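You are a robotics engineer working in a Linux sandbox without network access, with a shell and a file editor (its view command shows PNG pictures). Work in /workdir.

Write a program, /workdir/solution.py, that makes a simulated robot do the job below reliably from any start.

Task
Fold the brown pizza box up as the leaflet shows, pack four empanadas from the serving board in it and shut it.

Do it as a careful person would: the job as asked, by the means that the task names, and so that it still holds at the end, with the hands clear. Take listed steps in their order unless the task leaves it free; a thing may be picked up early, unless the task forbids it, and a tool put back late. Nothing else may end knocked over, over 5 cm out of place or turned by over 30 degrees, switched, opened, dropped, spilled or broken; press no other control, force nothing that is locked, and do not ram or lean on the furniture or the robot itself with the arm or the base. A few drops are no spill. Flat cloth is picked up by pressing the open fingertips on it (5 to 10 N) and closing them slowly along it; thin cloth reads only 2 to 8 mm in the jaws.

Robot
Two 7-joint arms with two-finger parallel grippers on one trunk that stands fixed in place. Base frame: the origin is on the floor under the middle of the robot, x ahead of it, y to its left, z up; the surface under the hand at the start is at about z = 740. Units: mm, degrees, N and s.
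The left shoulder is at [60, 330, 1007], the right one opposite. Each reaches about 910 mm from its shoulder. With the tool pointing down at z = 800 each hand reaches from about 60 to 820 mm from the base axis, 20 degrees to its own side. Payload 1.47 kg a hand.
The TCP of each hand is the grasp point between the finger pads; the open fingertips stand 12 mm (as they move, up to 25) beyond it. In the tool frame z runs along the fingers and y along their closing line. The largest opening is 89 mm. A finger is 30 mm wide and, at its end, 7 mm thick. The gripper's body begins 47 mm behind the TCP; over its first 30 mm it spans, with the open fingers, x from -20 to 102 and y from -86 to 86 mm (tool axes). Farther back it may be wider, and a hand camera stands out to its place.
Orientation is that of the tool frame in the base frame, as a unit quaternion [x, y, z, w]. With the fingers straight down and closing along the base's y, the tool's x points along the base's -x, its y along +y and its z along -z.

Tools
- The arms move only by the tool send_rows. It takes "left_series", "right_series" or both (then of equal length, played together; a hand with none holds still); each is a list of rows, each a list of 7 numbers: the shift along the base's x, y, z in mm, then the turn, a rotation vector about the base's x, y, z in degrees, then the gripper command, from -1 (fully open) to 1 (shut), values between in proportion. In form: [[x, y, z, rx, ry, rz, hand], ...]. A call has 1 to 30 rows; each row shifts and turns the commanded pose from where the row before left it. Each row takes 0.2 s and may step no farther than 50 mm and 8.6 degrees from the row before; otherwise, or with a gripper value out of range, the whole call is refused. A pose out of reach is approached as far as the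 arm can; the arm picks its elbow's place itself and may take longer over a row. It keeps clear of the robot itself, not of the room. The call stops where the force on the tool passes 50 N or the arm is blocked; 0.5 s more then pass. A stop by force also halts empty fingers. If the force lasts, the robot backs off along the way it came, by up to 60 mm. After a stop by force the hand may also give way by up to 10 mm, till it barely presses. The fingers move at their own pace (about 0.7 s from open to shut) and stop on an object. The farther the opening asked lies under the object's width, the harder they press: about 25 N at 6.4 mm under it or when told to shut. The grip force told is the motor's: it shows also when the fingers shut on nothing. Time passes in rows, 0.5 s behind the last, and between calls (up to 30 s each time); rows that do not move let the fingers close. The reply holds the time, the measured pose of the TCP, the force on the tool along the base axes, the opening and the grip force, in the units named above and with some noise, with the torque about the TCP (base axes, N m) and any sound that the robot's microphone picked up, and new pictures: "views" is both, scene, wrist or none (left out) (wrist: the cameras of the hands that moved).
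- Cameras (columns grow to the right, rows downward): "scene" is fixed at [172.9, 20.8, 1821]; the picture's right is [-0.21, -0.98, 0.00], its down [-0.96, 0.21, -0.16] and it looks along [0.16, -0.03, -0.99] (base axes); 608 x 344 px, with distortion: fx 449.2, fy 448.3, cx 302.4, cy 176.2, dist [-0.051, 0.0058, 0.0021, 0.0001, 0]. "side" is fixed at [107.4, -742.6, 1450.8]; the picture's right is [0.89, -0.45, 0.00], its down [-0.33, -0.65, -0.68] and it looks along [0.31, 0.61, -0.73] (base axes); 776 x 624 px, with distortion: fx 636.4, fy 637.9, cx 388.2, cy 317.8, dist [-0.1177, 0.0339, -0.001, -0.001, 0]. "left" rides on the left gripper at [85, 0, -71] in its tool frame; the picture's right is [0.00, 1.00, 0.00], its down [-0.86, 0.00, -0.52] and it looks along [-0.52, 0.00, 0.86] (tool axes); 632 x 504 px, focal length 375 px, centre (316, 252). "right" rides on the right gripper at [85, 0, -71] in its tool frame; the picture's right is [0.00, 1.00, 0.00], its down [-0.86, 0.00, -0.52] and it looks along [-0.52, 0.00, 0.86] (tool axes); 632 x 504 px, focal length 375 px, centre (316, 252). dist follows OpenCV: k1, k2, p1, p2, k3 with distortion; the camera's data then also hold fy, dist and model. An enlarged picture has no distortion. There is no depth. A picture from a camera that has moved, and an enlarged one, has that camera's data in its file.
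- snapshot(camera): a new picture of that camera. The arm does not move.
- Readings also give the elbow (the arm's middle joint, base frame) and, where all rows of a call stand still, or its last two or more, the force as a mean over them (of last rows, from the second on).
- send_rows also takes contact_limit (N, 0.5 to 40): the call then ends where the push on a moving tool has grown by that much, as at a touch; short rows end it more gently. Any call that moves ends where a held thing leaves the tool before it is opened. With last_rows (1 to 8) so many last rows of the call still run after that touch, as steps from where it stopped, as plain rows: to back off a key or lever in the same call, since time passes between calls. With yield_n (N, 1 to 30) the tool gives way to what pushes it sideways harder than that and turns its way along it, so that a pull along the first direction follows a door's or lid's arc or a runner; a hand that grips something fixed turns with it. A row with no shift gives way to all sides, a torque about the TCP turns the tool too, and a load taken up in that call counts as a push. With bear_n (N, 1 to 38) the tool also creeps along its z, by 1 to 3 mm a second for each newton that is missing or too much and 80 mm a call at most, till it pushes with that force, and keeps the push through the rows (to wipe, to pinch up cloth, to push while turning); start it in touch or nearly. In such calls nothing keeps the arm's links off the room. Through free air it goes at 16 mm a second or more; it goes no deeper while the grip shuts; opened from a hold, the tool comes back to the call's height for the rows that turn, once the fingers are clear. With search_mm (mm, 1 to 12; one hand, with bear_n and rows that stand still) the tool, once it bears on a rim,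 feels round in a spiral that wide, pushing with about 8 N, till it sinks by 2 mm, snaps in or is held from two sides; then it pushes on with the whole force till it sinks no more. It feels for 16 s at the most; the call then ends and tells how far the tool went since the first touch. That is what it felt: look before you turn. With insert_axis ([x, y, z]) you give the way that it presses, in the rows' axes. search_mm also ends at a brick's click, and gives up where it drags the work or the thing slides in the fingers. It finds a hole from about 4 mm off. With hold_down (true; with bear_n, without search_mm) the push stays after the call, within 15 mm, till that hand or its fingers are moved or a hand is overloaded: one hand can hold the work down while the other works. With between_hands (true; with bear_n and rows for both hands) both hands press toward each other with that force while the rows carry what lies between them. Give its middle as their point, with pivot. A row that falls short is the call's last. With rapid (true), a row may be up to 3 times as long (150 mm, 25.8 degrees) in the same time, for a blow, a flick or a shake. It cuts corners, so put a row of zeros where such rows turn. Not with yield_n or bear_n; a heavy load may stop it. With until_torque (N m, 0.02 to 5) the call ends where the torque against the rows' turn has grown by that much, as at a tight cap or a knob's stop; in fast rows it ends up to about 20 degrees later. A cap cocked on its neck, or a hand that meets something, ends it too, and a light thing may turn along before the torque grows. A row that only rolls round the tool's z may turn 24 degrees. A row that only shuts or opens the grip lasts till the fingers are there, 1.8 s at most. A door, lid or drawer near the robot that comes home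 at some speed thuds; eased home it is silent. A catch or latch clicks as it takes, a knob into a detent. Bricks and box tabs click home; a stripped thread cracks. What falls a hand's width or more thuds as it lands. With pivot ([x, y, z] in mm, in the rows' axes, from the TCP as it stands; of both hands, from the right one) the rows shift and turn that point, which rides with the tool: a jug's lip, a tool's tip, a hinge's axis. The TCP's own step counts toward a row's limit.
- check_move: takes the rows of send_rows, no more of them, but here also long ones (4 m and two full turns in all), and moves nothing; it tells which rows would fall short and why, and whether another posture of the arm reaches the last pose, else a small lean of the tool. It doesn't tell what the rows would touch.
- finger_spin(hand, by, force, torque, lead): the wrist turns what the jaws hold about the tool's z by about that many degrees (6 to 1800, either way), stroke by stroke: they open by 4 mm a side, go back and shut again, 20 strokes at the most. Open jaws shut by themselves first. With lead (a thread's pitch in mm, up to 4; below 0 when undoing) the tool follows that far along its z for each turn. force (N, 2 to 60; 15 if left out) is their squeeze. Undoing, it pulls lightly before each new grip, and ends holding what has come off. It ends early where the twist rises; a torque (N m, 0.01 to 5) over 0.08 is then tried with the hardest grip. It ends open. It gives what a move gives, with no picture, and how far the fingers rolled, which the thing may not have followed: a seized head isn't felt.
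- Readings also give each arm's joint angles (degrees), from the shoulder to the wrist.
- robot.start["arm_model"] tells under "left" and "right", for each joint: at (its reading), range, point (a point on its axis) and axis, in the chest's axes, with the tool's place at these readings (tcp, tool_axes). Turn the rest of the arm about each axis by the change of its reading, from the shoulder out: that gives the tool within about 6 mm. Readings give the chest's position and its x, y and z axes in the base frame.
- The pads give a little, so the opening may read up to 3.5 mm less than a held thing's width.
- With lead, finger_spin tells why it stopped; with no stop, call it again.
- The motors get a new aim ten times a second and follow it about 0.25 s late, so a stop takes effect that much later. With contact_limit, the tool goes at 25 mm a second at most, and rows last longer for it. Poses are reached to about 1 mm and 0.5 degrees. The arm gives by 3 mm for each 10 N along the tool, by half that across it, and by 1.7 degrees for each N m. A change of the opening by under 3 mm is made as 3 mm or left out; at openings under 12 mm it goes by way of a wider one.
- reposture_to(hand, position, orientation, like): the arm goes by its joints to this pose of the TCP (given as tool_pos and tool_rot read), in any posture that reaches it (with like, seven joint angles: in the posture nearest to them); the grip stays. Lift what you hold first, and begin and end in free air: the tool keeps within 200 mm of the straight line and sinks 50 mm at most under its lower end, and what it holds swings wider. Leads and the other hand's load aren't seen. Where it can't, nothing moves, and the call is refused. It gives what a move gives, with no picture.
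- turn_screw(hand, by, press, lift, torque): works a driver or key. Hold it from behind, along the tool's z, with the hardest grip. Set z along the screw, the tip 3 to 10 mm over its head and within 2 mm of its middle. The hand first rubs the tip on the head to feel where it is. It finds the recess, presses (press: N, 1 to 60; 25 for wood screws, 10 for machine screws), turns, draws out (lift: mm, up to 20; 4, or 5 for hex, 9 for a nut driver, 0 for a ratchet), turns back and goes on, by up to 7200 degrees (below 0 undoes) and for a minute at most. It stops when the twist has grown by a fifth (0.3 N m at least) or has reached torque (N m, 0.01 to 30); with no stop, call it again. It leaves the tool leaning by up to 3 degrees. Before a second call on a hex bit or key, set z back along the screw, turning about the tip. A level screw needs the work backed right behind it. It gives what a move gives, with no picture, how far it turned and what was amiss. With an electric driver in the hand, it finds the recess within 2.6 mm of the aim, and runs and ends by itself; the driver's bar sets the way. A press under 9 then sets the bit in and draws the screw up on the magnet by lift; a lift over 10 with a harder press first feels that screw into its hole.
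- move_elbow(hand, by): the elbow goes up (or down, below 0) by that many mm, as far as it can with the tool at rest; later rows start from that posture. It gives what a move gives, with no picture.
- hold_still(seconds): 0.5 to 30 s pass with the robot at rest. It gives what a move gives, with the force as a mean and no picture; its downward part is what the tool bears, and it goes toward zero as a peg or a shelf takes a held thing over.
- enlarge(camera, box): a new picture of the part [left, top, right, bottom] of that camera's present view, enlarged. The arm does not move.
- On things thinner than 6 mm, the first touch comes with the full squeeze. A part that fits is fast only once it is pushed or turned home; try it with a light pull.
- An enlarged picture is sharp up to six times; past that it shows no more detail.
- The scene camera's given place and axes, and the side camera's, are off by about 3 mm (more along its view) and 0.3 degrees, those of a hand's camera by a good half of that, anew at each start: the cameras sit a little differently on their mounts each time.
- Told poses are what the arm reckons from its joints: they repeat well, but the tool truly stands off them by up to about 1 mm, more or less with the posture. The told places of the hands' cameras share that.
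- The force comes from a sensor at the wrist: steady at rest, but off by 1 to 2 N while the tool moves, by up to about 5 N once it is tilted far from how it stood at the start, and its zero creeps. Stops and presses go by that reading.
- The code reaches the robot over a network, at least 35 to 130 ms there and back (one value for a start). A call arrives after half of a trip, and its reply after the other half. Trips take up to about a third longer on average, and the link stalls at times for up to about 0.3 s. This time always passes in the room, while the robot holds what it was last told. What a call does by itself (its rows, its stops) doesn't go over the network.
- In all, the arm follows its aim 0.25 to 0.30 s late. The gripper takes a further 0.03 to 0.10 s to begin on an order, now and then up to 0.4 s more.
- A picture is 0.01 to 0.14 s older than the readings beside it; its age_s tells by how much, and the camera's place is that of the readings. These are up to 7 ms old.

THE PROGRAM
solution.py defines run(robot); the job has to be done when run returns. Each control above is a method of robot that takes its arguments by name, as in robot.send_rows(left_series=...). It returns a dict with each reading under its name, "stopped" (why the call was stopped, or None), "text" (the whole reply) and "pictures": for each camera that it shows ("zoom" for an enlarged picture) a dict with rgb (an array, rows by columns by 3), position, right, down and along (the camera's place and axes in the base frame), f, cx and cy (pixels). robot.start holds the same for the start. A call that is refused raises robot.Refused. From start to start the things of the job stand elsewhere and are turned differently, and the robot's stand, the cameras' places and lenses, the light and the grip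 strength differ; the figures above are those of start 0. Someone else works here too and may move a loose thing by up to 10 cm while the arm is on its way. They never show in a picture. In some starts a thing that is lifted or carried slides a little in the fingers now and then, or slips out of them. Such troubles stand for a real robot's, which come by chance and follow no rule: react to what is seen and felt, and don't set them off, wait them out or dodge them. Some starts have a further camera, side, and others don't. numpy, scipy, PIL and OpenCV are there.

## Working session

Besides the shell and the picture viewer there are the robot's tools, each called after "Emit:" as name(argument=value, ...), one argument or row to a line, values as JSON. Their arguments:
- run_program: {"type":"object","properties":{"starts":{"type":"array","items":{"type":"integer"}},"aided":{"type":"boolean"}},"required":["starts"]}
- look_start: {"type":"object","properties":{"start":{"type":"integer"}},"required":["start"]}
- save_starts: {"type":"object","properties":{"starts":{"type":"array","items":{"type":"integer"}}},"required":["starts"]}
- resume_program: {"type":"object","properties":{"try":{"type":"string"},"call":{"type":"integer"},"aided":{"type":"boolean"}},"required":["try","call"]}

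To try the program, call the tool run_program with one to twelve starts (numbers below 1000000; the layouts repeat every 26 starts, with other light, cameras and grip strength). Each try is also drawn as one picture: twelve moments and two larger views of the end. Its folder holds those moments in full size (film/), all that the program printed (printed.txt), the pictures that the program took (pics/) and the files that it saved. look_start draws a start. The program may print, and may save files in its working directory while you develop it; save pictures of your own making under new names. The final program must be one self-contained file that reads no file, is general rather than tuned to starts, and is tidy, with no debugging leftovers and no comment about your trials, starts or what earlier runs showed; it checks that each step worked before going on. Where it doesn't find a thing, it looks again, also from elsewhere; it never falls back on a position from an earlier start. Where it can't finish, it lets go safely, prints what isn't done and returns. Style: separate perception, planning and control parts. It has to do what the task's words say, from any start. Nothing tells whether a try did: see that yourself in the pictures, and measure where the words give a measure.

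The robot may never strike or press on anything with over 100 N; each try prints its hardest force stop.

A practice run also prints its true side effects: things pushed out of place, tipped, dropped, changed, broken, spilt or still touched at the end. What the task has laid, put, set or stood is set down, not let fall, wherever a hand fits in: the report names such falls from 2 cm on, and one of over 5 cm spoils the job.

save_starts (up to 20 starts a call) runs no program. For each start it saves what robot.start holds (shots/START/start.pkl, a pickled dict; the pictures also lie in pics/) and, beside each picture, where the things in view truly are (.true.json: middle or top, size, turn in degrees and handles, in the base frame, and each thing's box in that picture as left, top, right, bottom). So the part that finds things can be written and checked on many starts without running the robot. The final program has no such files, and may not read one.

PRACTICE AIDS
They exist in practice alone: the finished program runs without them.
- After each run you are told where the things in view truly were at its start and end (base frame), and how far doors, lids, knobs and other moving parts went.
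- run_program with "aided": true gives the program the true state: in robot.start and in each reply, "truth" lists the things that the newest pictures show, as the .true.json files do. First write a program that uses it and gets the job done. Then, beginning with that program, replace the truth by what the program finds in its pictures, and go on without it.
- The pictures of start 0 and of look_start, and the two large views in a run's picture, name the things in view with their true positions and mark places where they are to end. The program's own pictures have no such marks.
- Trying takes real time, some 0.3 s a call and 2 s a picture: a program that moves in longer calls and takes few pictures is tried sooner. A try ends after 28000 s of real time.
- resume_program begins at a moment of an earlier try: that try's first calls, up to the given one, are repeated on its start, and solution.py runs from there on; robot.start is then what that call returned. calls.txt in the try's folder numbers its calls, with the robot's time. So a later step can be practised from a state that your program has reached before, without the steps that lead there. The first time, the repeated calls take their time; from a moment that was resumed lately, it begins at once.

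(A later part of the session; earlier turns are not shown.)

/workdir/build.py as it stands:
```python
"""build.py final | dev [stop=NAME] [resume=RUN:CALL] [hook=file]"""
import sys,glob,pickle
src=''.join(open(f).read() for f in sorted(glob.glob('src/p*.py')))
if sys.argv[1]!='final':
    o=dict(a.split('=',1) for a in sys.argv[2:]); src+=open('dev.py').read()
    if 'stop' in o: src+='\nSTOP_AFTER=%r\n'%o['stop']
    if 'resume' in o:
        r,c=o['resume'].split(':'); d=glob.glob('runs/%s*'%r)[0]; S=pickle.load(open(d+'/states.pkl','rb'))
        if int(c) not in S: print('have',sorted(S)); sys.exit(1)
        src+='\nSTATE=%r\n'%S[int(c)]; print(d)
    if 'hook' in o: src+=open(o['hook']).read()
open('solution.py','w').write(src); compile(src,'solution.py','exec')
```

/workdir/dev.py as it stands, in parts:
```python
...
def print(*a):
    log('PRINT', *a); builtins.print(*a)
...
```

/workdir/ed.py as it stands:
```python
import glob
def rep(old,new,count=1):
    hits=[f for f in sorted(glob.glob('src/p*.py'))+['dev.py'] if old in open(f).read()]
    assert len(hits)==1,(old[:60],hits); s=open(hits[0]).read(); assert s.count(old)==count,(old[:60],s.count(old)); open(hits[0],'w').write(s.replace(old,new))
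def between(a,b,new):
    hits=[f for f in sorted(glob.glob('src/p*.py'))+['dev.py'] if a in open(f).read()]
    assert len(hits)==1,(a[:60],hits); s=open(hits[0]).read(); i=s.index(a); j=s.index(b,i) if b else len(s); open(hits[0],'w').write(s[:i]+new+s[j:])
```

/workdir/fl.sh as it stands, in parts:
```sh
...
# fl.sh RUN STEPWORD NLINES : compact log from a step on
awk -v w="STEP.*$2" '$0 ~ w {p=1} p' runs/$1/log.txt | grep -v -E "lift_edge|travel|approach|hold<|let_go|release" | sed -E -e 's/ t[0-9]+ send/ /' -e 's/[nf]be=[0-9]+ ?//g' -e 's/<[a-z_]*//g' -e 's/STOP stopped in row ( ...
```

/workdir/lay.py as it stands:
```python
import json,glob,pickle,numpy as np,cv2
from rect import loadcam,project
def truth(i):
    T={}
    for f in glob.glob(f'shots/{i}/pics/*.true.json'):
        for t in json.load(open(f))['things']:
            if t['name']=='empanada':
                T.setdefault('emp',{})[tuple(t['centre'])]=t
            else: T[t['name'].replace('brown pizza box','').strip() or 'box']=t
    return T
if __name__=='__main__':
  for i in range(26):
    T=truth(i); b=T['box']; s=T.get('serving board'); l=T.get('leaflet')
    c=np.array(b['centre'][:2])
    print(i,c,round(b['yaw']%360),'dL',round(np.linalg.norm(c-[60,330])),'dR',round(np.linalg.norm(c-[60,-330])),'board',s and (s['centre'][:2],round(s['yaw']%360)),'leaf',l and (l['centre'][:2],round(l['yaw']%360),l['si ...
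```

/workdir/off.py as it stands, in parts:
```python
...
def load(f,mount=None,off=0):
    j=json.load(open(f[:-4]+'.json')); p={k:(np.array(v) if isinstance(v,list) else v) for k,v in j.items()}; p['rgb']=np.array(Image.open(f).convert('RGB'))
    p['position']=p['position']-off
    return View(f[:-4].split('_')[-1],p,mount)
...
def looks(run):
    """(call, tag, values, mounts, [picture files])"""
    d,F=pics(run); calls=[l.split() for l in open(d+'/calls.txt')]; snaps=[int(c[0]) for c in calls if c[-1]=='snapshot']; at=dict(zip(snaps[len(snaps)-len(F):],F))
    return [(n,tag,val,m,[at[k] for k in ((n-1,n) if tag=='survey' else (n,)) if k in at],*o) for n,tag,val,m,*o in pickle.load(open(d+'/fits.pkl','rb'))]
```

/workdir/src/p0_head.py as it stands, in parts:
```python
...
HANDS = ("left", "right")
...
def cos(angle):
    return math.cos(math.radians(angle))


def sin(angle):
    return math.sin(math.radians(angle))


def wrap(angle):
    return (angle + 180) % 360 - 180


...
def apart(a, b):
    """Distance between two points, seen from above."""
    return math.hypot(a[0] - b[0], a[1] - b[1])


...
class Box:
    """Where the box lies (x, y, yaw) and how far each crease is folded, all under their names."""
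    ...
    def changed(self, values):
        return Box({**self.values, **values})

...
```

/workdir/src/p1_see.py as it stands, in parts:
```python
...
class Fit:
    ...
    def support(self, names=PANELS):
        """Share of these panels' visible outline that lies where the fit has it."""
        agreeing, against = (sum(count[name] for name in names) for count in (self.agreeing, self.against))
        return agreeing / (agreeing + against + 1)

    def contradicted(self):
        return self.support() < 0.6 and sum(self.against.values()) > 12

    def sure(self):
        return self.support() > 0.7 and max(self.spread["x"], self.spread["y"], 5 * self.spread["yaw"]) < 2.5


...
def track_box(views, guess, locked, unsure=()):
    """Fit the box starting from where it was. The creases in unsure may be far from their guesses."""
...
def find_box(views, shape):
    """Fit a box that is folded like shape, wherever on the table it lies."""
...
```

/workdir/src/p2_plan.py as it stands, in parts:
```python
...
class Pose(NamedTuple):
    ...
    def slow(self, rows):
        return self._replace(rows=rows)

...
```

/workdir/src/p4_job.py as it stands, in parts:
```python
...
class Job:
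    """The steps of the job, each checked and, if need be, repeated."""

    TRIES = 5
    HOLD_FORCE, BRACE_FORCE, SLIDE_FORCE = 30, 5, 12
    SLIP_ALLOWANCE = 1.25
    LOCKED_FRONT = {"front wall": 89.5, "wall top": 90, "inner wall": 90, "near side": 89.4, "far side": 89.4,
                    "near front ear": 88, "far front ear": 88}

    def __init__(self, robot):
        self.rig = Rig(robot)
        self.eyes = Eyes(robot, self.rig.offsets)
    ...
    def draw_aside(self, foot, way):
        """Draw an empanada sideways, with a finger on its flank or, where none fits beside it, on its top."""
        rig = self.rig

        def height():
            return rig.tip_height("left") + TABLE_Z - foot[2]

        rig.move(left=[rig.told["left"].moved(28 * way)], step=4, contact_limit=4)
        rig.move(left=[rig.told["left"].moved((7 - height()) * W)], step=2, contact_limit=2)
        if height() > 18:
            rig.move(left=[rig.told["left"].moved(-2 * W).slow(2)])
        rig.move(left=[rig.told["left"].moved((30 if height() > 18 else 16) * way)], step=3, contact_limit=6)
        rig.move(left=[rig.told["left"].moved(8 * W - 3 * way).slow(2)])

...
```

```bash
cd /workdir; grep -E "draw_aside|PRINT|EMP|PLANT|STEP|grip<|TOUCH|STOP" runs/050_start20/log.txt | sed -E -e 's/ t[0-9]+ send/ /' -e 's/STOP stopped in row ([0-9]+).*as was a.*/TOUCH\1/' -e 's/<[a-z_A-Z]*//g' -e 's/array//g' | cut -c1-190
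```

```text
STEP packing empanada 1 call 381 wall 8
387 *12 pick_up |l [-45 -201 12] F[-0 0 -0] o62.5 TOUCH12
390 *1 grip |l [-45 -201 13] F[-1 -0 -1] o45.2 
391 *1 grip |l [-45 -201 12] F[-1 -0 -1] o42.5 
395 *8 draw_aside |l [-28 -178 16] F[-1 -0 -1] o62.5 
396 *5 draw_aside |l [-29 -178 9] F[-1 0 -1] o62.5 TOUCH5
397 *6 draw_aside |l [-19 -165 8] F[-1 -0 -1] o62.5 
398 *2 draw_aside |l [-21 -168 17] F[-1 0 -1] o62.5 
PRINT Trouble with packing empanada 1: the empanada was hemmed in
413 *1 grip |l [-27 -169 5] F[-1 -0 -1] o45.5 
414 *1 grip |l [-26 -169 5] F[-1 0 -0] o44.5 g3.6 
421 *1 grip |l [-55 -23 9] F[-1 0 -1] o54.0 
441 *1 grip |l [-127 -324 17] F[-1 -0 -0] o45.5 
442 *1 grip |l [-127 -324 17] F[-0 0 0] o44.5 g4.5 
446 *1 grip |l [54 -19 9] F[-1 -0 -1] o52.0 
PLANTED
EMP [(([-54., -23.,  17.]), -174.0), (([ 58., -47.,  17.]), -174.0), (([-199., -344.,   26.]), 112.0), (([-267., -379.,   26.]), 121.0)]
STEP packing empanada 2 call 456 wall 253
461 *7 draw_aside |l [57 -16 63] F[-0 -0 -1] o61.6 
462 *27 draw_aside |l [57 -16 30] F[-1 -0 -0] o61.6 TOUCH19
463 *2 draw_aside |l [57 -15 29] F[-0 -0 2] o61.9 
464 *11 draw_aside |l [56 14 28] F[-1 0 -1] o61.6 
465 *2 draw_aside |l [57 11 36] F[-1 0 -1] o61.6 
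PRINT Trouble with packing empanada 2: the empanada was hemmed in
477 *7 draw_aside |l [57 -11 65] F[-1 0 -1] o61.9 
478 *28 draw_aside |l [57 -11 29] F[-1 0 1] o61.9 TOUCH20
479 *2 draw_aside |l [57 -10 29] F[-1 -0 2] o61.9 
480 *10 draw_aside |l [58 19 27] F[-1 0 -1] o61.9 
481 *2 draw_aside |l [58 16 36] F[-1 0 -1] o61.9 
PRINT Trouble with packing empanada 2: the empanada was hemmed in
EMP [(([-54., -23.,  17.]), -174.0), (([ 56., -32.,  17.]), -173.0), (([-199., -344.,   26.]), 112.0), (([-267., -379.,   26.]), 121.0)]
501 *1 grip |l [-199 -344 16] F[-1 -0 -1] o45.5 
502 *1 grip |l [-199 -344 16] F[-0 0 -0] o44.5 g4.1 
506 *1 grip |l [31 -135 3] F[-1 -0 -0] o52.0 
PLANTED
EMP [(([-54., -23.,  17.]), -173.0), (([ 56., -33.,  17.]), -173.0), (([  30., -107.,   14.]), -173.0), (([-271., -380.,   26.]), 121.0)]
STEP packing empanada 3 call 516 wall 501
521 *7 draw_aside |l [29 -134 60] F[-1 0 -0] o61.9 
522 *27 draw_aside |l [30 -133 24] F[-1 0 -0] o61.9 TOUCH21
523 *2 draw_aside |l [30 -133 23] F[-1 1 2] o62.5 
524 *10 draw_aside |l [29 -161 24] F[-1 2 3] o62.8 g1.6 flap=50 
525 *2 draw_aside |l [29 -161 29] F[-1 0 -1] o61.9 
PRINT Trouble with packing empanada 3: the empanada was hemmed in
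540 *1 grip |l [29 -133 4] F[-1 -0 -1] o46.1 
541 *1 grip |l [29 -133 4] F[-1 0 -0] o44.5 g3.3 
548 *1 grip |l [-54 39 9] F[-1 0 -0] o54.0 
EMP [(([-53., -24.,  17.]), -173.0), (([ 56., -33.,  17.]), -173.0), (([-53.,  39.,  17.]), -173.0), (([-271., -380.,   26.]), 121.0)]
```

```bash
cd /workdir; cat runs/04[2-8]*/printed.txt | grep Trouble | sed -E 's/[0-9]+/N/g' | cut -c1-150 | sort | uniq -c | sort -rn | head -30; grep -l -E "has moved|isn't where" runs/*/printed.txt
```

```text
     13 Trouble with packing four empanadas: the jaws have missed the empanada
     12 Trouble with folding and locking the front wall: the inner wall won't go down
      5 Trouble with packing four empanadas: the fingers met something beside the empanada
      5 Trouble with packing four empanadas: a move was cut short: stopped in row N (left hand): the held thing left the tool; the commanded pose is now the m
      5 Trouble with folding the front ears in: the left arm has no way there: it found no way there; nothing moved
      5 Trouble with folding the far side up: the pictures don't show it done
      4 Trouble with folding the near side up: the near side slips off the fingers
      4 Trouble with folding the near side up: the left hand can't reach [ N. -N.  N.]
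      3 Trouble with folding the front ears in: a move was cut short: stopped in row N (right hand): the force on the tool passed its limit at N N (the readin
      3 Trouble with folding and locking the front wall: the box isn't as expected
      2 Trouble with folding and locking the front wall: TEST
      1 Trouble with packing four empanadas: the box isn't as expected
      1 Trouble with folding the far side up: a move was cut short: stopped in row N (right hand): the force on the tool passed its limit at N N (the readings
      1 Trouble with folding the far side up: a move was cut short: stopped in row N (left hand): the arm was blocked (arm near the other arm); the commanded 
      1 Trouble with folding and locking the front wall: the tabs don't click into their slots
      1 Trouble with folding and locking the front wall: the inner wall has slipped from under the finger
      1 Trouble with folding and locking the front wall: a move was cut short: stopped in row N (left hand): the force on the tool passed its limit at N N (th
      1 Trouble with folding and locking the front wall: a move was cut short: out of reach
      1 Trouble drawing the left hand back: a move was cut short: out of reach
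```

```bash
cd /workdir && for f in runs/04[5-8]*/log.txt; do awk -v f=$f '/travel<measure_emp/{if(prev) print f, $1; prev=1; next} {prev=0}' $f; done | head; cat > t14.py <<'EOF'
from off import *
import multiprocessing as mp
LOCK=tuple(Job.LOCKED_FRONT)
def one(a):
    run,(n,tag,val,m,fs,off)=a
    rng=np.random.default_rng(n); b=Box(val)
    locked=LOCK if val['inner wall']==90 else ()
    d=rng.uniform(25,100); an=rng.uniform(0,360); g=b.changed({'x':b['x']+d*cos(an),'y':b['y']+d*sin(an),'yaw':b['yaw']+rng.uniform(-20,20)})
    def ld(f):
        h=f[:-4].split('_')[-1]; return load(f,m.get(h),off.get(h,0))
    try: vs=[ld(f) for f in fs if f[:-4].split('_')[-1] in HANDS]
    except Failed: return None
    if not vs: return None
    fit=track_box(vs,g,locked)
    if tag=='survey':
        if len(vs)<2: return None
        if not fit.sure(): fit=track_box(vs,find_box(vs,g).box,locked)
        err=apart(fit.box.origin,b.origin)+2*abs(wrap(fit.box['yaw']-b['yaw']))
        return run,n,tag,'ok' if fit.sure() and err<6 else 'unsure' if not fit.sure() else 'WRONG %d'%err
    moved=apart(fit.box.origin,g.origin)+2*abs(wrap(fit.box['yaw']-g['yaw']))
    return run,n,tag,'ok' if fit.contradicted() or moved>15 else 'MISSED d=%d sup=%.2f ag=%d'%(d,fit.support(),sum(fit.against.values()))
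jobs=[(r,l) for r in sys.argv[1:] for l in looks(r) if l[1] in('survey','look')]
cv2.setNumThreads(1)
with mp.Pool() as p: R=[r for r in p.map(one,jobs) if r]
from collections import Counter
print(Counter((r[2],r[3].split()[0]) for r in R))
for r in R:
    if r[3]!='ok': print(*r)
EOF
nproc; time OMP_NUM_THREADS=1 python3 t14.py 048_start19 048_start23 048_start32
```

```text
runs/045_start2/log.txt 29
runs/045_start2/log.txt 53
runs/045_start2/log.txt 77
runs/045_start7/log.txt 29
runs/045_start7/log.txt 53
runs/045_start7/log.txt 77
runs/046_start2/log.txt 51
runs/046_start2/log.txt 97
runs/046_start2/log.txt 143
runs/046_start7/log.txt 51
2
Counter({('look', 'ok'): 121, ('survey', 'ok'): 46})
real	0m25.070s
user	0m45.385s
sys	0m1.154s
```

```bash
cd /workdir && cat > /tmp/e.py <<'EOF'
from ed import *
rep('rig.told["left"].moved(-2 * W).slow(2)','rig.told["left"].moved(-3 * W).slow(2)')
rep('TRIES = 5','TRIES = 6')
EOF
PYTHONPATH=. python3 /tmp/e.py && python3 dry.py 0 24 && python3 build.py dev && cp -r src /tmp/src_051
```

```text
0 foot 605 t=745 315 far si>(380,-150,176) back e>(420,-90,192) front>(390,-190,188) {'joint': (4, 'near side up'), 'arms': (122, 'shutting box')} 
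24 foot 846 t=731 309 far si>(510,-140,180) front>(530,-140,200) [front 0] [front 0] lid>(510,-100,176) {'reach': (-9, 'front ears in'), 'arms': (122, 'shutting box')} 
```

Emit:
run_program(
  starts=[52,53,54,56,59,60,62,63,64,65,76,77],
  aided=false,
)

```text
start 52: the program ran to its end; ended at 836 s after 460 calls; force stops 0; side effects: emp broken; picture: runs/051_start52/film.png
truly, at the start (base frame, mm): brown pizza box middle [403.0, -128.0, 741.0], turned 168.0 degrees; empanada middle [354.0, 238.0, 766.0], turned 140.0 degrees; brown pizza box inside top [402.0, -130.0, 743.0], turned 168.0 degrees; empanada middle [411.0, 289.0, 766.0], turned 133.0 degrees; empanada middle [306.0, 179.0, 766.0], turned 135.0 degrees; empanada middle [456.0, 351.0, 766.0], turned 142.0 degrees; brown pizza box front wall middle [425.0, -25.0, 741.0], turned to -0.0 degrees (shut 90.0, open 0.0); brown pizza box wall top middle [430.0, 2.0, 741.0], turned to -0.0 degrees (shut 90.0, open 0.0); brown pizza box inner wall middle [436.0, 28.0, 741.0], turned to -0.0 degrees (shut 90.0, open 0.0); brown pizza box left front ear middle [567.0, -54.0, 741.0], turned to -0.0 degrees (shut 90.0, open 0.0); brown pizza box left side middle [545.0, -159.0, 741.0], turned to 0.0 degrees (shut 90.0, open 0.0); serving board middle [383.0, 266.0, 746.0], turned 138.0 degrees; leaflet middle [724.0, -74.0, 873.0], turned -79.0 degrees; brown pizza box right front ear middle [283.0, 7.0, 741.0], turned to -0.0 degrees (shut 90.0, open 0.0); brown pizza box back wall middle [381.0, -232.0, 741.0], turned to -0.0 degrees (shut 90.0, open 0.0); brown pizza box right side middle [260.0, -98.0, 741.0], turned to 0.0 degrees (shut 90.0, open 0.0)
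truly, at the end (base frame, mm): brown pizza box middle [380.0, -201.0, 741.0], turned -172.0 degrees; empanada middle [432.0, -168.0, 757.0], turned -172.0 degrees; brown pizza box inside top [381.0, -202.0, 743.0], turned -172.0 degrees; empanada middle [327.0, -184.0, 757.0], turned -172.0 degrees; empanada middle [443.0, -231.0, 757.0], turned -172.0 degrees; empanada middle [335.0, -245.0, 757.0], turned -172.0 degrees; brown pizza box lid middle [381.0, -207.0, 790.0], turned to 91.6 degrees (shut 90.0, open 0.0); brown pizza box back wall middle [391.0, -282.0, 766.0], turned to 88.3 degrees (shut 90.0, open 0.0); brown pizza box left back ear middle [485.0, -266.0, 766.0], turned to 89.4 degrees (shut 90.0, open 0.0); brown pizza box right back ear middle [297.0, -291.0, 766.0], turned to 89.4 degrees (shut 90.0, open 0.0); brown pizza box wall top middle [370.0, -123.0, 790.0], turned to 81.0 degrees (shut 90.0, open 0.0); brown pizza box left lid wing middle [497.0, -188.0, 771.0], turned to 89.0 degrees (shut 90.0, open 0.0); brown pizza box right lid wing middle [264.0, -220.0, 771.0], turned to 88.9 degrees (shut 90.0, open 0.0); serving board middle [383.0, 266.0, 746.0], turned 138.0 degrees
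truly, parts that move: brown pizza box front wall turns from 90 (shut) to 0 (open) degrees: -0 at the start, -0 to 90.8 on the way, 89.5 at the end; brown pizza box wall top turns from 90 (shut) to 0 (open) degrees: -0 at the start, -1.6 to 98.1 on the way, 81 at the end; brown pizza box inner wall turns from 90 (shut) to 0 (open) degrees: -0 at the start, -1.2 to 109 on the way, 98.1 at the end; brown pizza box left front ear turns from 90 (shut) to 0 (open) degrees: -0 at the start, -76.5 to 165.2 on the way, 89.6 at the end; brown pizza box left side turns from 90 (shut) to 0 (open) degrees: 0 at the start, 0 to 160.6 on the way, 89.1 at the end; brown pizza box right front ear turns from 90 (shut) to 0 (open) degrees: -0 at the start, -78.6 to 166.7 on the way, 89.6 at the end; brown pizza box back wall turns from 90 (shut) to 0 (open) degrees: -0 at the start, -0 to 90.5 on the way, 88.3 at the end; brown pizza box right side turns from 90 (shut) to 0 (open) degrees: 0 at the start, 0 to 161.2 on the way, 89.1 at the end
Trouble with packing empanada 2: the pictures don't show it done
The box is packed and shut.

start 53: the program ran to its end; ended at 855 s after 441 calls; force stops 0; side effects: none; picture: runs/051_start53/film.png
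truly, at the start (base frame, mm): brown pizza box middle [392.0, -200.0, 741.0], turned -170.0 degrees; empanada middle [423.0, 223.0, 766.0], turned -3.0 degrees; brown pizza box inside top [392.0, -202.0, 743.0], turned -170.0 degrees; empanada middle [425.0, 299.0, 766.0], turned -8.0 degrees; empanada middle [412.0, 72.0, 766.0], turned -1.0 degrees; empanada middle [410.0, 148.0, 766.0], turned -10.0 degrees; serving board middle [417.0, 183.0, 746.0], turned -5.0 degrees; brown pizza box front wall middle [374.0, -96.0, 741.0], turned to -0.0 degrees (shut 90.0, open 0.0); brown pizza box wall top middle [369.0, -69.0, 741.0], turned to -0.0 degrees (shut 90.0, open 0.0); brown pizza box inner wall middle [364.0, -43.0, 741.0], turned to -0.0 degrees (shut 90.0, open 0.0); brown pizza box right front ear middle [230.0, -120.0, 741.0], turned to -0.0 degrees (shut 90.0, open 0.0); brown pizza box left front ear middle [516.0, -69.0, 741.0], turned to -0.0 degrees (shut 90.0, open 0.0); brown pizza box right side middle [249.0, -226.0, 741.0], turned to 0.0 degrees (shut 90.0, open 0.0); brown pizza box left side middle [536.0, -175.0, 741.0], turned to 0.0 degrees (shut 90.0, open 0.0); brown pizza box back wall middle [411.0, -304.0, 741.0], turned to -0.0 degrees (shut 90.0, open 0.0); brown pizza box right back ear middle [267.0, -329.0, 741.0], turned to 0.0 degrees (shut 90.0, open 0.0)
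truly, at the end (base frame, mm): brown pizza box middle [389.0, -189.0, 741.0], turned -176.0 degrees; empanada middle [442.0, -161.0, 757.0], turned 3.0 degrees; brown pizza box inside top [389.0, -191.0, 743.0], turned -176.0 degrees; empanada middle [337.0, -168.0, 757.0], turned 4.0 degrees; empanada middle [445.0, -224.0, 757.0], turned 5.0 degrees; empanada middle [339.0, -231.0, 757.0], turned 4.0 degrees; brown pizza box lid middle [390.0, -196.0, 790.0], turned to 92.5 degrees (shut 90.0, open 0.0); brown pizza box back wall middle [395.0, -272.0, 766.0], turned to 87.3 degrees (shut 90.0, open 0.0); brown pizza box left back ear middle [489.0, -261.0, 765.0], turned to 89.4 degrees (shut 90.0, open 0.0); brown pizza box right back ear middle [300.0, -274.0, 766.0], turned to 89.4 degrees (shut 90.0, open 0.0); serving board middle [417.0, 183.0, 746.0], turned -5.0 degrees; brown pizza box left lid wing middle [506.0, -186.0, 771.0], turned to 89.4 degrees (shut 90.0, open 0.0)
truly, parts that move: brown pizza box front wall turns from 90 (shut) to 0 (open) degrees: -0 at the start, -0 to 90.6 on the way, 89.4 at the end; brown pizza box wall top turns from 90 (shut) to 0 (open) degrees: -0 at the start, -1.6 to 97.9 on the way, 82.3 at the end; brown pizza box inner wall turns from 90 (shut) to 0 (open) degrees: -0 at the start, -1.3 to 108.9 on the way, 96.8 at the end; brown pizza box right front ear turns from 90 (shut) to 0 (open) degrees: -0 at the start, -78.9 to 167.1 on the way, 89.6 at the end; brown pizza box left front ear turns from 90 (shut) to 0 (open) degrees: -0 at the start, -77.7 to 168.3 on the way, 89.6 at the end; brown pizza box right side turns from 90 (shut) to 0 (open) degrees: 0 at the start, 0 to 161.3 on the way, 89.7 at the end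; brown pizza box left side turns from 90 (shut) to 0 (open) degrees: 0 at the start, 0 to 160.9 on the way, 90.2 at the end; brown pizza box back wall turns from 90 (shut) to 0 (open) degrees: -0 at the start, -0 to 90.5 on the way, 87.3 at the end
The box is packed and shut.

start 54: the program ran to its end; ended at 755 s after 396 calls; force stops 0; side effects: none; picture: runs/051_start54/film.png
truly, at the start (base frame, mm): brown pizza box middle [370.0, -92.0, 741.0], turned 178.0 degrees; empanada middle [529.0, 251.0, 766.0], turned 107.0 degrees; brown pizza box inside top [370.0, -93.0, 743.0], turned 178.0 degrees; empanada middle [308.0, 194.0, 766.0], turned 100.0 degrees; empanada middle [457.0, 226.0, 766.0], turned 98.0 degrees; empanada middle [381.0, 216.0, 766.0], turned 105.0 degrees; serving board middle [421.0, 222.0, 746.0], turned 103.0 degrees; brown pizza box back wall middle [367.0, -197.0, 741.0], turned to -0.0 degrees (shut 90.0, open 0.0); brown pizza box front wall middle [373.0, 14.0, 741.0], turned to -0.0 degrees (shut 90.0, open 0.0); brown pizza box inner wall middle [375.0, 68.0, 741.0], turned to -0.0 degrees (shut 90.0, open 0.0); brown pizza box left side middle [516.0, -96.0, 741.0], turned to 0.0 degrees (shut 90.0, open 0.0); brown pizza box wall top middle [374.0, 42.0, 741.0], turned to -0.0 degrees (shut 90.0, open 0.0); brown pizza box right side middle [224.0, -87.0, 741.0], turned to 0.0 degrees (shut 90.0, open 0.0); brown pizza box left back ear middle [512.0, -201.0, 741.0], turned to 0.0 degrees (shut 90.0, open 0.0); brown pizza box right back ear middle [221.0, -193.0, 741.0], turned to 0.0 degrees (shut 90.0, open 0.0); brown pizza box left front ear middle [518.0, 12.0, 741.0], turned to -0.0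 degrees (shut 90.0, open 0.0)
truly, at the end (base frame, mm): brown pizza box middle [358.0, -128.0, 741.0], turned -164.0 degrees; empanada middle [404.0, -87.0, 757.0], turned -165.0 degrees; brown pizza box inside top [358.0, -130.0, 743.0], turned -164.0 degrees; empanada middle [299.0, -118.0, 757.0], turned -165.0 degrees; empanada middle [422.0, -148.0, 757.0], turned -164.0 degrees; empanada middle [318.0, -178.0, 757.0], turned -165.0 degrees; brown pizza box back wall middle [380.0, -207.0, 766.0], turned to 87.4 degrees (shut 90.0, open 0.0); serving board middle [421.0, 222.0, 746.0], turned 103.0 degrees; brown pizza box lid middle [360.0, -135.0, 789.0], turned to 92.7 degrees (shut 90.0, open 0.0); brown pizza box right back ear middle [288.0, -230.0, 766.0], turned to 89.5 degrees (shut 90.0, open 0.0)
truly, parts that move: brown pizza box back wall turns from 90 (shut) to 0 (open) degrees: -0 at the start, -0 to 90.5 on the way, 87.4 at the end; brown pizza box front wall turns from 90 (shut) to 0 (open) degrees: -0 at the start, -0.2 to 90.7 on the way, 89.4 at the end; brown pizza box inner wall turns from 90 (shut) to 0 (open) degrees: -0 at the start, -1.2 to 109 on the way, 94.8 at the end; brown pizza box left side turns from 90 (shut) to 0 (open) degrees: 0 at the start, 0 to 161.5 on the way, 90.2 at the end; brown pizza box wall top turns from 90 (shut) to 0 (open) degrees: -0 at the start, -1.6 to 97.9 on the way, 84.3 at the end; brown pizza box right side turns from 90 (shut) to 0 (open) degrees: 0 at the start, 0 to 161.2 on the way, 89.2 at the end; brown pizza box left back ear turns from 90 (shut) to 0 (open) degrees: 0 at the start, -78.9 to 167.5 on the way, 89.4 at the end; brown pizza box right back ear turns from 90 (shut) to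 0 (open) degrees: 0 at the start, -78.6 to 162.7 on the way, 89.5 at the end
The box is packed and shut.

start 56: the program ran to its end; ended at 780 s after 415 calls; force stops 1, the hardest at 63 N; side effects: none; picture: runs/051_start56/film.png
truly, at the start (base frame, mm): brown pizza box middle [492.0, -173.0, 741.0], turned 174.0 degrees; empanada middle [417.0, 116.0, 766.0], turned -81.0 degrees; brown pizza box inside top [491.0, -175.0, 743.0], turned 174.0 degrees; empanada middle [565.0, 151.0, 766.0], turned -79.0 degrees; empanada middle [345.0, 89.0, 766.0], turned -72.0 degrees; empanada middle [492.0, 127.0, 766.0], turned -74.0 degrees; brown pizza box left side middle [636.0, -188.0, 741.0], turned to 0.0 degrees (shut 90.0, open 0.0); brown pizza box left back ear middle [625.0, -293.0, 741.0], turned to 0.0 degrees (shut 90.0, open 0.0); leaflet middle [795.0, -342.0, 873.0], turned -92.0 degrees; brown pizza box left front ear middle [648.0, -82.0, 741.0], turned to -0.0 degrees (shut 90.0, open 0.0); brown pizza box back wall middle [480.0, -278.0, 741.0], turned to -0.0 degrees (shut 90.0, open 0.0); brown pizza box front wall middle [503.0, -68.0, 741.0], turned to -0.0 degrees (shut 90.0, open 0.0); brown pizza box left lid wing middle [604.0, -396.0, 741.0], turned to 0.0 degrees (shut 90.0, open 0.0); brown pizza box wall top middle [506.0, -41.0, 741.0], turned to -0.0 degrees (shut 90.0, open 0.0); serving board middle [453.0, 120.0, 746.0], turned -76.0 degrees; brown pizza box inner wall middle [509.0, -14.0, 741.0], turned to -0.0 degrees (shut 90.0, open 0.0)
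truly, at the end (base frame, mm): brown pizza box middle [379.0, -202.0, 741.0], turned -173.0 degrees; empanada middle [430.0, -170.0, 757.0], turned 7.0 degrees; brown pizza box inside top [379.0, -204.0, 743.0], turned -173.0 degrees; empanada middle [324.0, -184.0, 757.0], turned 6.0 degrees; empanada middle [439.0, -233.0, 757.0], turned 6.0 degrees; empanada middle [331.0, -246.0, 757.0], turned 7.0 degrees; brown pizza box lid middle [380.0, -209.0, 790.0], turned to 92.3 degrees (shut 90.0, open 0.0); brown pizza box back wall middle [390.0, -284.0, 766.0], turned to 87.3 degrees (shut 90.0, open 0.0); brown pizza box left back ear middle [483.0, -268.0, 765.0], turned to 89.4 degrees (shut 90.0, open 0.0); brown pizza box right back ear middle [295.0, -292.0, 765.0], turned to 89.4 degrees (shut 90.0, open 0.0); serving board middle [453.0, 120.0, 746.0], turned -76.0 degrees; brown pizza box left lid wing middle [495.0, -191.0, 772.0], turned to 90.9 degrees (shut 90.0, open 0.0); brown pizza box wall top middle [369.0, -124.0, 790.0], turned to 81.8 degrees (shut 90.0, open 0.0); brown pizza box right lid wing middle [263.0, -221.0, 772.0], turned to 88.4 degrees (shut 90.0, open 0.0)
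truly, parts that move: brown pizza box left side turns from 90 (shut) to 0 (open) degrees: 0 at the start, 0 to 160.7 on the way, 90 at the end; brown pizza box left back ear turns from 90 (shut) to 0 (open) degrees: 0 at the start, -77.1 to 166.8 on the way, 89.4 at the end; brown pizza box left front ear turns from 90 (shut) to 0 (open) degrees: -0 at the start, -77.2 to 167.4 on the way, 89.6 at the end; brown pizza box back wall turns from 90 (shut) to 0 (open) degrees: -0 at the start, -0 to 90.5 on the way, 87.3 at the end; brown pizza box front wall turns from 90 (shut) to 0 (open) degrees: -0 at the start, -0 to 90.5 on the way, 89.5 at the end; brown pizza box left lid wing turns from 90 (shut) to 0 (open) degrees: 0 at the start, 0 to 172 on the way, 90.9 at the end; brown pizza box wall top turns from 90 (shut) to 0 (open) degrees: -0 at the start, -1.5 to 97.8 on the way, 81.8 at the end; brown pizza box inner wall turns from 90 (shut) to 0 (open) degrees: -0 at the start, -1.1 to 109.3 on the way, 97.3 at the end
Trouble with folding the near side up: a move was cut short: stopped in row 1 (right hand): the force on the tool passed its limit at 63 N (the readings are from after the stop); the commanded pose is now the measured one
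Trouble drawing the right hand back: a move was cut short: out of reach
The box is packed and shut.

start 59: the program ran to its end; ended at 788 s after 429 calls; force stops 0; side effects: none; picture: runs/051_start59/film.png
truly, at the start (base frame, mm): brown pizza box middle [390.0, -146.0, 741.0], turned 163.0 degrees; empanada middle [453.0, 289.0, 766.0], turned 56.0 degrees; brown pizza box inside top [390.0, -148.0, 743.0], turned 163.0 degrees; empanada middle [576.0, 200.0, 766.0], turned 58.0 degrees; empanada middle [389.0, 330.0, 766.0], turned 51.0 degrees; empanada middle [510.0, 238.0, 766.0], turned 49.0 degrees; leaflet middle [725.0, -141.0, 873.0], turned -98.0 degrees; brown pizza box left back ear middle [498.0, -290.0, 741.0], turned to 0.0 degrees (shut 90.0, open 0.0); brown pizza box left side middle [529.0, -189.0, 741.0], turned to 0.0 degrees (shut 90.0, open 0.0); brown pizza box left lid wing middle [457.0, -386.0, 741.0], turned to 0.0 degrees (shut 90.0, open 0.0); brown pizza box left front ear middle [561.0, -87.0, 741.0], turned to -0.0 degrees (shut 90.0, open 0.0); serving board middle [484.0, 263.0, 746.0], turned 54.0 degrees; brown pizza box back wall middle [359.0, -247.0, 741.0], turned to -0.0 degrees (shut 90.0, open 0.0); brown pizza box lid middle [329.0, -343.0, 741.0], turned to 0.0 degrees (shut 90.0, open 0.0); brown pizza box inner wall middle [438.0, 7.0, 741.0], turned to -0.0 degrees (shut 90.0, open 0.0); brown pizza box wall top middle [430.0, -19.0, 741.0], turned to -0.0 degrees (shut 90.0, open 0.0)
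truly, at the end (base frame, mm): brown pizza box middle [329.0, -184.0, 741.0], turned -164.0 degrees; empanada middle [375.0, -147.0, 757.0], turned 15.0 degrees; brown pizza box inside top [330.0, -186.0, 743.0], turned -164.0 degrees; empanada middle [270.0, -177.0, 757.0], turned 16.0 degrees; empanada middle [390.0, -208.0, 757.0], turned 16.0 degrees; empanada middle [286.0, -238.0, 757.0], turned 16.0 degrees; brown pizza box lid middle [331.0, -191.0, 790.0], turned to 92.4 degrees (shut 90.0, open 0.0); brown pizza box back wall middle [352.0, -264.0, 766.0], turned to 87.3 degrees (shut 90.0, open 0.0); brown pizza box left back ear middle [442.0, -234.0, 765.0], turned to 89.4 degrees (shut 90.0, open 0.0); brown pizza box right back ear middle [259.0, -285.0, 766.0], turned to 89.5 degrees (shut 90.0, open 0.0)
truly, parts that move: brown pizza box left back ear turns from 90 (shut) to 0 (open) degrees: 0 at the start, -78.9 to 167.7 on the way, 89.4 at the end; brown pizza box left side turns from 90 (shut) to 0 (open) degrees: 0 at the start, 0 to 161.2 on the way, 90.1 at the end; brown pizza box left lid wing turns from 90 (shut) to 0 (open) degrees: 0 at the start, 0 to 172 on the way, 88.2 at the end; brown pizza box left front ear turns from 90 (shut) to 0 (open) degrees: -0 at the start, -78.9 to 166.3 on the way, 89.6 at the end; brown pizza box back wall turns from 90 (shut) to 0 (open) degrees: -0 at the start, -0 to 90.5 on the way, 87.3 at the end; brown pizza box lid turns from 90 (shut) to 0 (open) degrees: 0 at the start, -0.3 to 92.4 on the way, 92.4 at the end; brown pizza box inner wall turns from 90 (shut) to 0 (open) degrees: -0 at the start, -0 to 109.1 on the way, 95.1 at the end; brown pizza box wall top turns from 90 (shut) to 0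 (open) degrees: -0 at the start, -0.1 to 97.8 on the way, 84 at the end
Trouble with packing empanada 2: the empanada has slipped out
Trouble with packing empanada 2: the empanada was hemmed in
The box is packed and shut.

start 60: the program ran to its end; ended at 752 s after 382 calls; force stops 0; side effects: none; picture: runs/051_start60/film.png
truly, at the start (base frame, mm): brown pizza box middle [415.0, -231.0, 741.0], turned -180.0 degrees; empanada middle [468.0, 252.0, 766.0], turned 35.0 degrees; brown pizza box inside top [415.0, -233.0, 743.0], turned -180.0 degrees; empanada middle [559.0, 131.0, 766.0], turned 33.0 degrees; empanada middle [612.0, 76.0, 766.0], turned 42.0 degrees; empanada middle [518.0, 195.0, 766.0], turned 40.0 degrees; serving board middle [541.0, 162.0, 746.0], turned 38.0 degrees; brown pizza box front wall middle [415.0, -125.0, 741.0], turned to -0.0 degrees (shut 90.0, open 0.0); brown pizza box wall top middle [415.0, -98.0, 741.0], turned to -0.0 degrees (shut 90.0, open 0.0); brown pizza box inner wall middle [415.0, -71.0, 741.0], turned to -0.0 degrees (shut 90.0, open 0.0); brown pizza box left side middle [561.0, -231.0, 741.0], turned to 0.0 degrees (shut 90.0, open 0.0); brown pizza box back wall middle [415.0, -337.0, 741.0], turned to -0.0 degrees (shut 90.0, open 0.0); brown pizza box left front ear middle [561.0, -123.0, 741.0], turned to -0.0 degrees (shut 90.0, open 0.0); brown pizza box right side middle [270.0, -231.0, 741.0], turned to 0.0 degrees (shut 90.0, open 0.0); brown pizza box right front ear middle [270.0, -124.0, 741.0], turned to -0.0 degrees (shut 90.0, open 0.0); brown pizza box left back ear middle [561.0, -336.0, 741.0], turned to 0.0 degrees (shut 90.0, open 0.0)
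truly, at the end (base frame, mm): brown pizza box middle [393.0, -194.0, 741.0], turned -173.0 degrees; empanada middle [442.0, -160.0, 757.0], turned 7.0 degrees; brown pizza box inside top [393.0, -196.0, 743.0], turned -173.0 degrees; empanada middle [336.0, -174.0, 757.0], turned 7.0 degrees; empanada middle [450.0, -224.0, 757.0], turned 7.0 degrees; empanada middle [343.0, -237.0, 757.0], turned 7.0 degrees; brown pizza box lid middle [393.0, -202.0, 790.0], turned to 92.4 degrees (shut 90.0, open 0.0); brown pizza box back wall middle [403.0, -277.0, 766.0], turned to 87.3 degrees (shut 90.0, open 0.0); brown pizza box left back ear middle [496.0, -260.0, 766.0], turned to 89.5 degrees (shut 90.0, open 0.0); brown pizza box right back ear middle [308.0, -284.0, 766.0], turned to 89.5 degrees (shut 90.0, open 0.0); brown pizza box left lid wing middle [509.0, -184.0, 771.0], turned to 89.1 degrees (shut 90.0, open 0.0); brown pizza box wall top middle [383.0, -116.0, 790.0], turned to 83.2 degrees (shut 90.0, open 0.0)
truly, parts that move: brown pizza box front wall turns from 90 (shut) to 0 (open) degrees: -0 at the start, -0 to 90.6 on the way, 89.4 at the end; brown pizza box wall top turns from 90 (shut) to 0 (open) degrees: -0 at the start, -0.1 to 97.9 on the way, 83.2 at the end; brown pizza box inner wall turns from 90 (shut) to 0 (open) degrees: -0 at the start, -0 to 108.2 on the way, 95.9 at the end; brown pizza box left side turns from 90 (shut) to 0 (open) degrees: 0 at the start, 0 to 160.5 on the way, 89.2 at the end; brown pizza box back wall turns from 90 (shut) to 0 (open) degrees: -0 at the start, -0.1 to 90.5 on the way, 87.3 at the end; brown pizza box left front ear turns from 90 (shut) to 0 (open) degrees: -0 at the start, -76.3 to 166 on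 the way, 89.6 at the end; brown pizza box right side turns from 90 (shut) to 0 (open) degrees: 0 at the start, 0 to 161.5 on the way, 89.2 at the end; brown pizza box right front ear turns from 90 (shut) to 0 (open) degrees: -0 at the start, -78.9 to 167.3 on the way, 89.6 at the end
The box is packed and shut.

start 62: the program ran to its end; ended at 862 s after 463 calls; force stops 0; side effects: none; picture: runs/051_start62/film.png
truly, at the start (base frame, mm): brown pizza box middle [422.0, -211.0, 741.0], turned 179.0 degrees; empanada middle [331.0, 89.0, 766.0], turned -91.0 degrees; brown pizza box inside top [422.0, -213.0, 743.0], turned 179.0 degrees; empanada middle [408.0, 91.0, 766.0], turned -100.0 degrees; empanada middle [483.0, 76.0, 766.0], turned -93.0 degrees; empanada middle [559.0, 74.0, 766.0], turned -98.0 degrees; serving board middle [443.0, 83.0, 746.0], turned -95.0 degrees; brown pizza box inner wall middle [423.0, -51.0, 741.0], turned to -0.0 degrees (shut 90.0, open 0.0); brown pizza box back wall middle [421.0, -317.0, 741.0], turned to -0.0 degrees (shut 90.0, open 0.0); brown pizza box front wall middle [423.0, -106.0, 741.0], turned to -0.0 degrees (shut 90.0, open 0.0); brown pizza box wall top middle [423.0, -78.0, 741.0], turned to -0.0 degrees (shut 90.0, open 0.0); brown pizza box right side middle [276.0, -210.0, 741.0], turned to 0.0 degrees (shut 90.0, open 0.0); brown pizza box left side middle [567.0, -213.0, 741.0], turned to 0.0 degrees (shut 90.0, open 0.0); brown pizza box right back ear middle [275.0, -315.0, 741.0], turned to 0.0 degrees (shut 90.0, open 0.0); brown pizza box right front ear middle [277.0, -102.0, 741.0], turned to -0.0 degrees (shut 90.0, open 0.0); brown pizza box left front ear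 middle [568.0, -105.0, 741.0], turned to -0.0 degrees (shut 90.0, open 0.0)
truly, at the end (base frame, mm): brown pizza box middle [381.0, -199.0, 741.0], turned -172.0 degrees; empanada middle [432.0, -167.0, 757.0], turned 7.0 degrees; brown pizza box inside top [381.0, -201.0, 743.0], turned -172.0 degrees; empanada middle [324.0, -181.0, 757.0], turned 7.0 degrees; empanada middle [441.0, -230.0, 757.0], turned 7.0 degrees; empanada middle [335.0, -244.0, 757.0], turned 7.0 degrees; brown pizza box lid middle [382.0, -206.0, 789.0], turned to 92.7 degrees (shut 90.0, open 0.0); brown pizza box back wall middle [392.0, -281.0, 766.0], turned to 87.3 degrees (shut 90.0, open 0.0); brown pizza box left back ear middle [485.0, -265.0, 766.0], turned to 89.4 degrees (shut 90.0, open 0.0); brown pizza box right back ear middle [297.0, -290.0, 766.0], turned to 89.4 degrees (shut 90.0, open 0.0); brown pizza box wall top middle [370.0, -122.0, 790.0], turned to 81.5 degrees (shut 90.0, open 0.0); brown pizza box left lid wing middle [498.0, -188.0, 771.0], turned to 89.2 degrees (shut 90.0, open 0.0)
truly, parts that move: brown pizza box inner wall turns from 90 (shut) to 0 (open) degrees: -0 at the start, -1.4 to 109.1 on the way, 97.5 at the end; brown pizza box back wall turns from 90 (shut) to 0 (open) degrees: -0 at the start, -0 to 90.5 on the way, 87.3 at the end; brown pizza box front wall turns from 90 (shut) to 0 (open) degrees: -0 at the start, -0 to 90.8 on the way, 89.5 at the end; brown pizza box wall top turns from 90 (shut) to 0 (open) degrees: -0 at the start, -0.5 to 98.3 on the way, 81.5 at the end; brown pizza box right side turns from 90 (shut) to 0 (open) degrees: 0 at the start, 0 to 161.2 on the way, 89.3 at the end; brown pizza box left side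 turns from 90 (shut) to 0 (open) degrees: 0 at the start, 0 to 160.4 on the way, 89.8 at the end; brown pizza box right back ear turns from 90 (shut) to 0 (open) degrees: 0 at the start, -78.8 to 163.2 on the way, 89.4 at the end; brown pizza box right front ear turns from 90 (shut) to 0 (open) degrees: -0 at the start, -78.9 to 167.3 on the way, 89.6 at the end
The box is packed and shut.

start 63: the program ran to its end; ended at 921 s after 491 calls; force stops 1, the hardest at 83 N; side effects: none; picture: runs/051_start63/film.png
truly, at the start (base frame, mm): brown pizza box middle [453.0, -207.0, 741.0], turned 167.0 degrees; empanada middle [615.0, 168.0, 766.0], turned -72.0 degrees; brown pizza box inside top [453.0, -209.0, 743.0], turned 167.0 degrees; empanada middle [404.0, 82.0, 766.0], turned -65.0 degrees; empanada middle [546.0, 137.0, 766.0], turned -67.0 degrees; empanada middle [472.0, 117.0, 766.0], turned -74.0 degrees; serving board middle [507.0, 125.0, 746.0], turned -69.0 degrees; brown pizza box front wall middle [476.0, -104.0, 741.0], turned to -0.0 degrees (shut 90.0, open 0.0); brown pizza box wall top middle [482.0, -77.0, 741.0], turned to -0.0 degrees (shut 90.0, open 0.0); brown pizza box inner wall middle [488.0, -51.0, 741.0], turned to -0.0 degrees (shut 90.0, open 0.0); brown pizza box right side middle [311.0, -175.0, 741.0], turned to 0.0 degrees (shut 90.0, open 0.0); brown pizza box right front ear middle [335.0, -71.0, 741.0], turned to -0.0 degrees (shut 90.0, open 0.0); brown pizza box back wall middle [430.0, -311.0, 741.0], turned to -0.0 degrees (shut 90.0, open 0.0); brown pizza box right back ear middle [288.0, -278.0, 741.0], turned to 0.0 degrees (shut 90.0, open 0.0); brown pizza box left side middle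 [595.0, -239.0, 741.0], turned to 0.0 degrees (shut 90.0, open 0.0); brown pizza box left front ear middle [619.0, -134.0, 741.0], turned to -0.0 degrees (shut 90.0, open 0.0)
truly, at the end (base frame, mm): brown pizza box middle [380.0, -203.0, 741.0], turned -172.0 degrees; empanada middle [430.0, -171.0, 757.0], turned 8.0 degrees; brown pizza box inside top [380.0, -204.0, 743.0], turned -172.0 degrees; empanada middle [325.0, -186.0, 757.0], turned 8.0 degrees; empanada middle [447.0, -234.0, 757.0], turned 8.0 degrees; empanada middle [333.0, -249.0, 757.0], turned 7.0 degrees; brown pizza box lid middle [381.0, -210.0, 789.0], turned to 92.9 degrees (shut 90.0, open 0.0); brown pizza box back wall middle [392.0, -284.0, 766.0], turned to 87.4 degrees (shut 90.0, open 0.0); brown pizza box left back ear middle [485.0, -266.0, 766.0], turned to 89.6 degrees (shut 90.0, open 0.0); brown pizza box right back ear middle [298.0, -294.0, 766.0], turned to 89.6 degrees (shut 90.0, open 0.0); brown pizza box wall top middle [369.0, -125.0, 790.0], turned to 83.5 degrees (shut 90.0, open 0.0); brown pizza box left lid wing middle [497.0, -190.0, 771.0], turned to 88.7 degrees (shut 90.0, open 0.0); brown pizza box right lid wing middle [265.0, -223.0, 771.0], turned to 91.0 degrees (shut 90.0, open 0.0)
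truly, parts that move: brown pizza box front wall turns from 90 (shut) to 0 (open) degrees: -0 at the start, -0 to 90.7 on the way, 89.4 at the end; brown pizza box wall top turns from 90 (shut) to 0 (open) degrees: -0 at the start, -0.6 to 98.2 on the way, 83.5 at the end; brown pizza box inner wall turns from 90 (shut) to 0 (open) degrees: -0 at the start, -0.4 to 109.5 on the way, 95.5 at the end; brown pizza box right side turns from 90 (shut) to 0 (open) degrees: 0 at the start, 0 to 161.2 on the way, 89.2 at the end; brown pizza box right front ear turns from 90 (shut) to 0 (open) degrees: -0 at the start, -78.6 to 167.5 on the way, 89.6 at the end; brown pizza box back wall turns from 90 (shut) to 0 (open) degrees: -0 at the start, -0 to 90.5 on the way, 87.4 at the end; brown pizza box right back ear turns from 90 (shut) to 0 (open) degrees: 0 at the start, -78.5 to 162.1 on the way, 89.6 at the end; brown pizza box left side turns from 90 (shut) to 0 (open) degrees: 0 at the start, 0 to 160.3 on the way, 89.2 at the end
Trouble with folding the lid's near wing: a move was cut short: stopped in row 20 (left hand): the force on the tool passed its limit at 83 N (the readings are from after the stop); the commanded pose is now the measured one
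Trouble with packing empanada 3: the pictures don't show it done
The box is packed and shut.

start 64: the program ran to its end; ended at 766 s after 406 calls; force stops 0; side effects: none; picture: runs/051_start64/film.png
truly, at the start (base frame, mm): brown pizza box middle [547.0, -271.0, 741.0], turned -168.0 degrees; empanada middle [619.0, 118.0, 766.0], turned -130.0 degrees; brown pizza box inside top [548.0, -272.0, 743.0], turned -168.0 degrees; empanada middle [499.0, 212.0, 766.0], turned -132.0 degrees; empanada middle [433.0, 250.0, 766.0], turned -123.0 degrees; empanada middle [556.0, 160.0, 766.0], turned -125.0 degrees; serving board middle [525.0, 186.0, 746.0], turned -127.0 degrees; brown pizza box right front ear middle [382.0, -196.0, 741.0], turned to -0.0 degrees (shut 90.0, open 0.0); brown pizza box wall top middle [519.0, -140.0, 741.0], turned to -0.0 degrees (shut 90.0, open 0.0); brown pizza box front wall middle [525.0, -167.0, 741.0], turned to -0.0 degrees (shut 90.0, open 0.0); brown pizza box inner wall middle [513.0, -114.0, 741.0], turned to -0.0 degrees (shut 90.0, open 0.0); brown pizza box right side middle [405.0, -302.0, 741.0], turned to 0.0 degrees (shut 90.0, open 0.0); brown pizza box left front ear middle [667.0, -135.0, 741.0], turned to -0.0 degrees (shut 90.0, open 0.0); brown pizza box right back ear middle [427.0, -404.0, 741.0], turned to 0.0 degrees (shut 90.0, open 0.0); brown pizza box back wall middle [570.0, -374.0, 741.0], turned to -0.0 degrees (shut 90.0, open 0.0); brown pizza box left side middle [690.0, -240.0, 741.0], turned to 0.0 degrees (shut 90.0, open 0.0)
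truly, at the end (base frame, mm): brown pizza box middle [473.0, -112.0, 741.0], turned 180.0 degrees; empanada middle [528.0, -86.0, 757.0], turned -179.0 degrees; brown pizza box inside top [473.0, -114.0, 743.0], turned 180.0 degrees; empanada middle [418.0, -86.0, 757.0], turned -179.0 degrees; empanada middle [527.0, -150.0, 757.0], turned 178.0 degrees; empanada middle [415.0, -149.0, 757.0], turned 179.0 degrees; serving board middle [525.0, 186.0, 746.0], turned -127.0 degrees; brown pizza box back wall middle [473.0, -195.0, 766.0], turned to 87.6 degrees (shut 90.0, open 0.0); brown pizza box wall top middle [473.0, -33.0, 790.0], turned to 83.2 degrees (shut 90.0, open 0.0); brown pizza box left back ear middle [568.0, -190.0, 766.0], turned to 89.4 degrees (shut 90.0, open 0.0); brown pizza box lid middle [473.0, -119.0, 790.0], turned to 92.3 degrees (shut 90.0, open 0.0)
truly, parts that move: brown pizza box right front ear turns from 90 (shut) to 0 (open) degrees: -0 at the start, -78.4 to 167.8 on the way, 89.6 at the end; brown pizza box wall top turns from 90 (shut) to 0 (open) degrees: -0 at the start, -0 to 98.4 on the way, 83.2 at the end; brown pizza box front wall turns from 90 (shut) to 0 (open) degrees: -0 at the start, -0 to 90.7 on the way, 89.4 at the end; brown pizza box inner wall turns from 90 (shut) to 0 (open) degrees: -0 at the start, -0 to 109.1 on the way, 95.9 at the end; brown pizza box right side turns from 90 (shut) to 0 (open) degrees: 0 at the start, 0 to 161.1 on the way, 89.2 at the end; brown pizza box left front ear turns from 90 (shut) to 0 (open) degrees: -0 at the start, -78.2 to 166.3 on the way, 89.6 at the end; brown pizza box right back ear turns from 90 (shut) to 0 (open) degrees: 0 at the start, -78.3 to 165.9 on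 the way, 89.4 at the end; brown pizza box back wall turns from 90 (shut) to 0 (open) degrees: -0 at the start, -0.1 to 90.5 on the way, 87.6 at the end
Trouble with packing empanada 3: the empanada has slipped out
The box is packed and shut.

start 65: the program ran to its end; ended at 811 s after 444 calls; force stops 0; side effects: emp broken; picture: runs/051_start65/film.png
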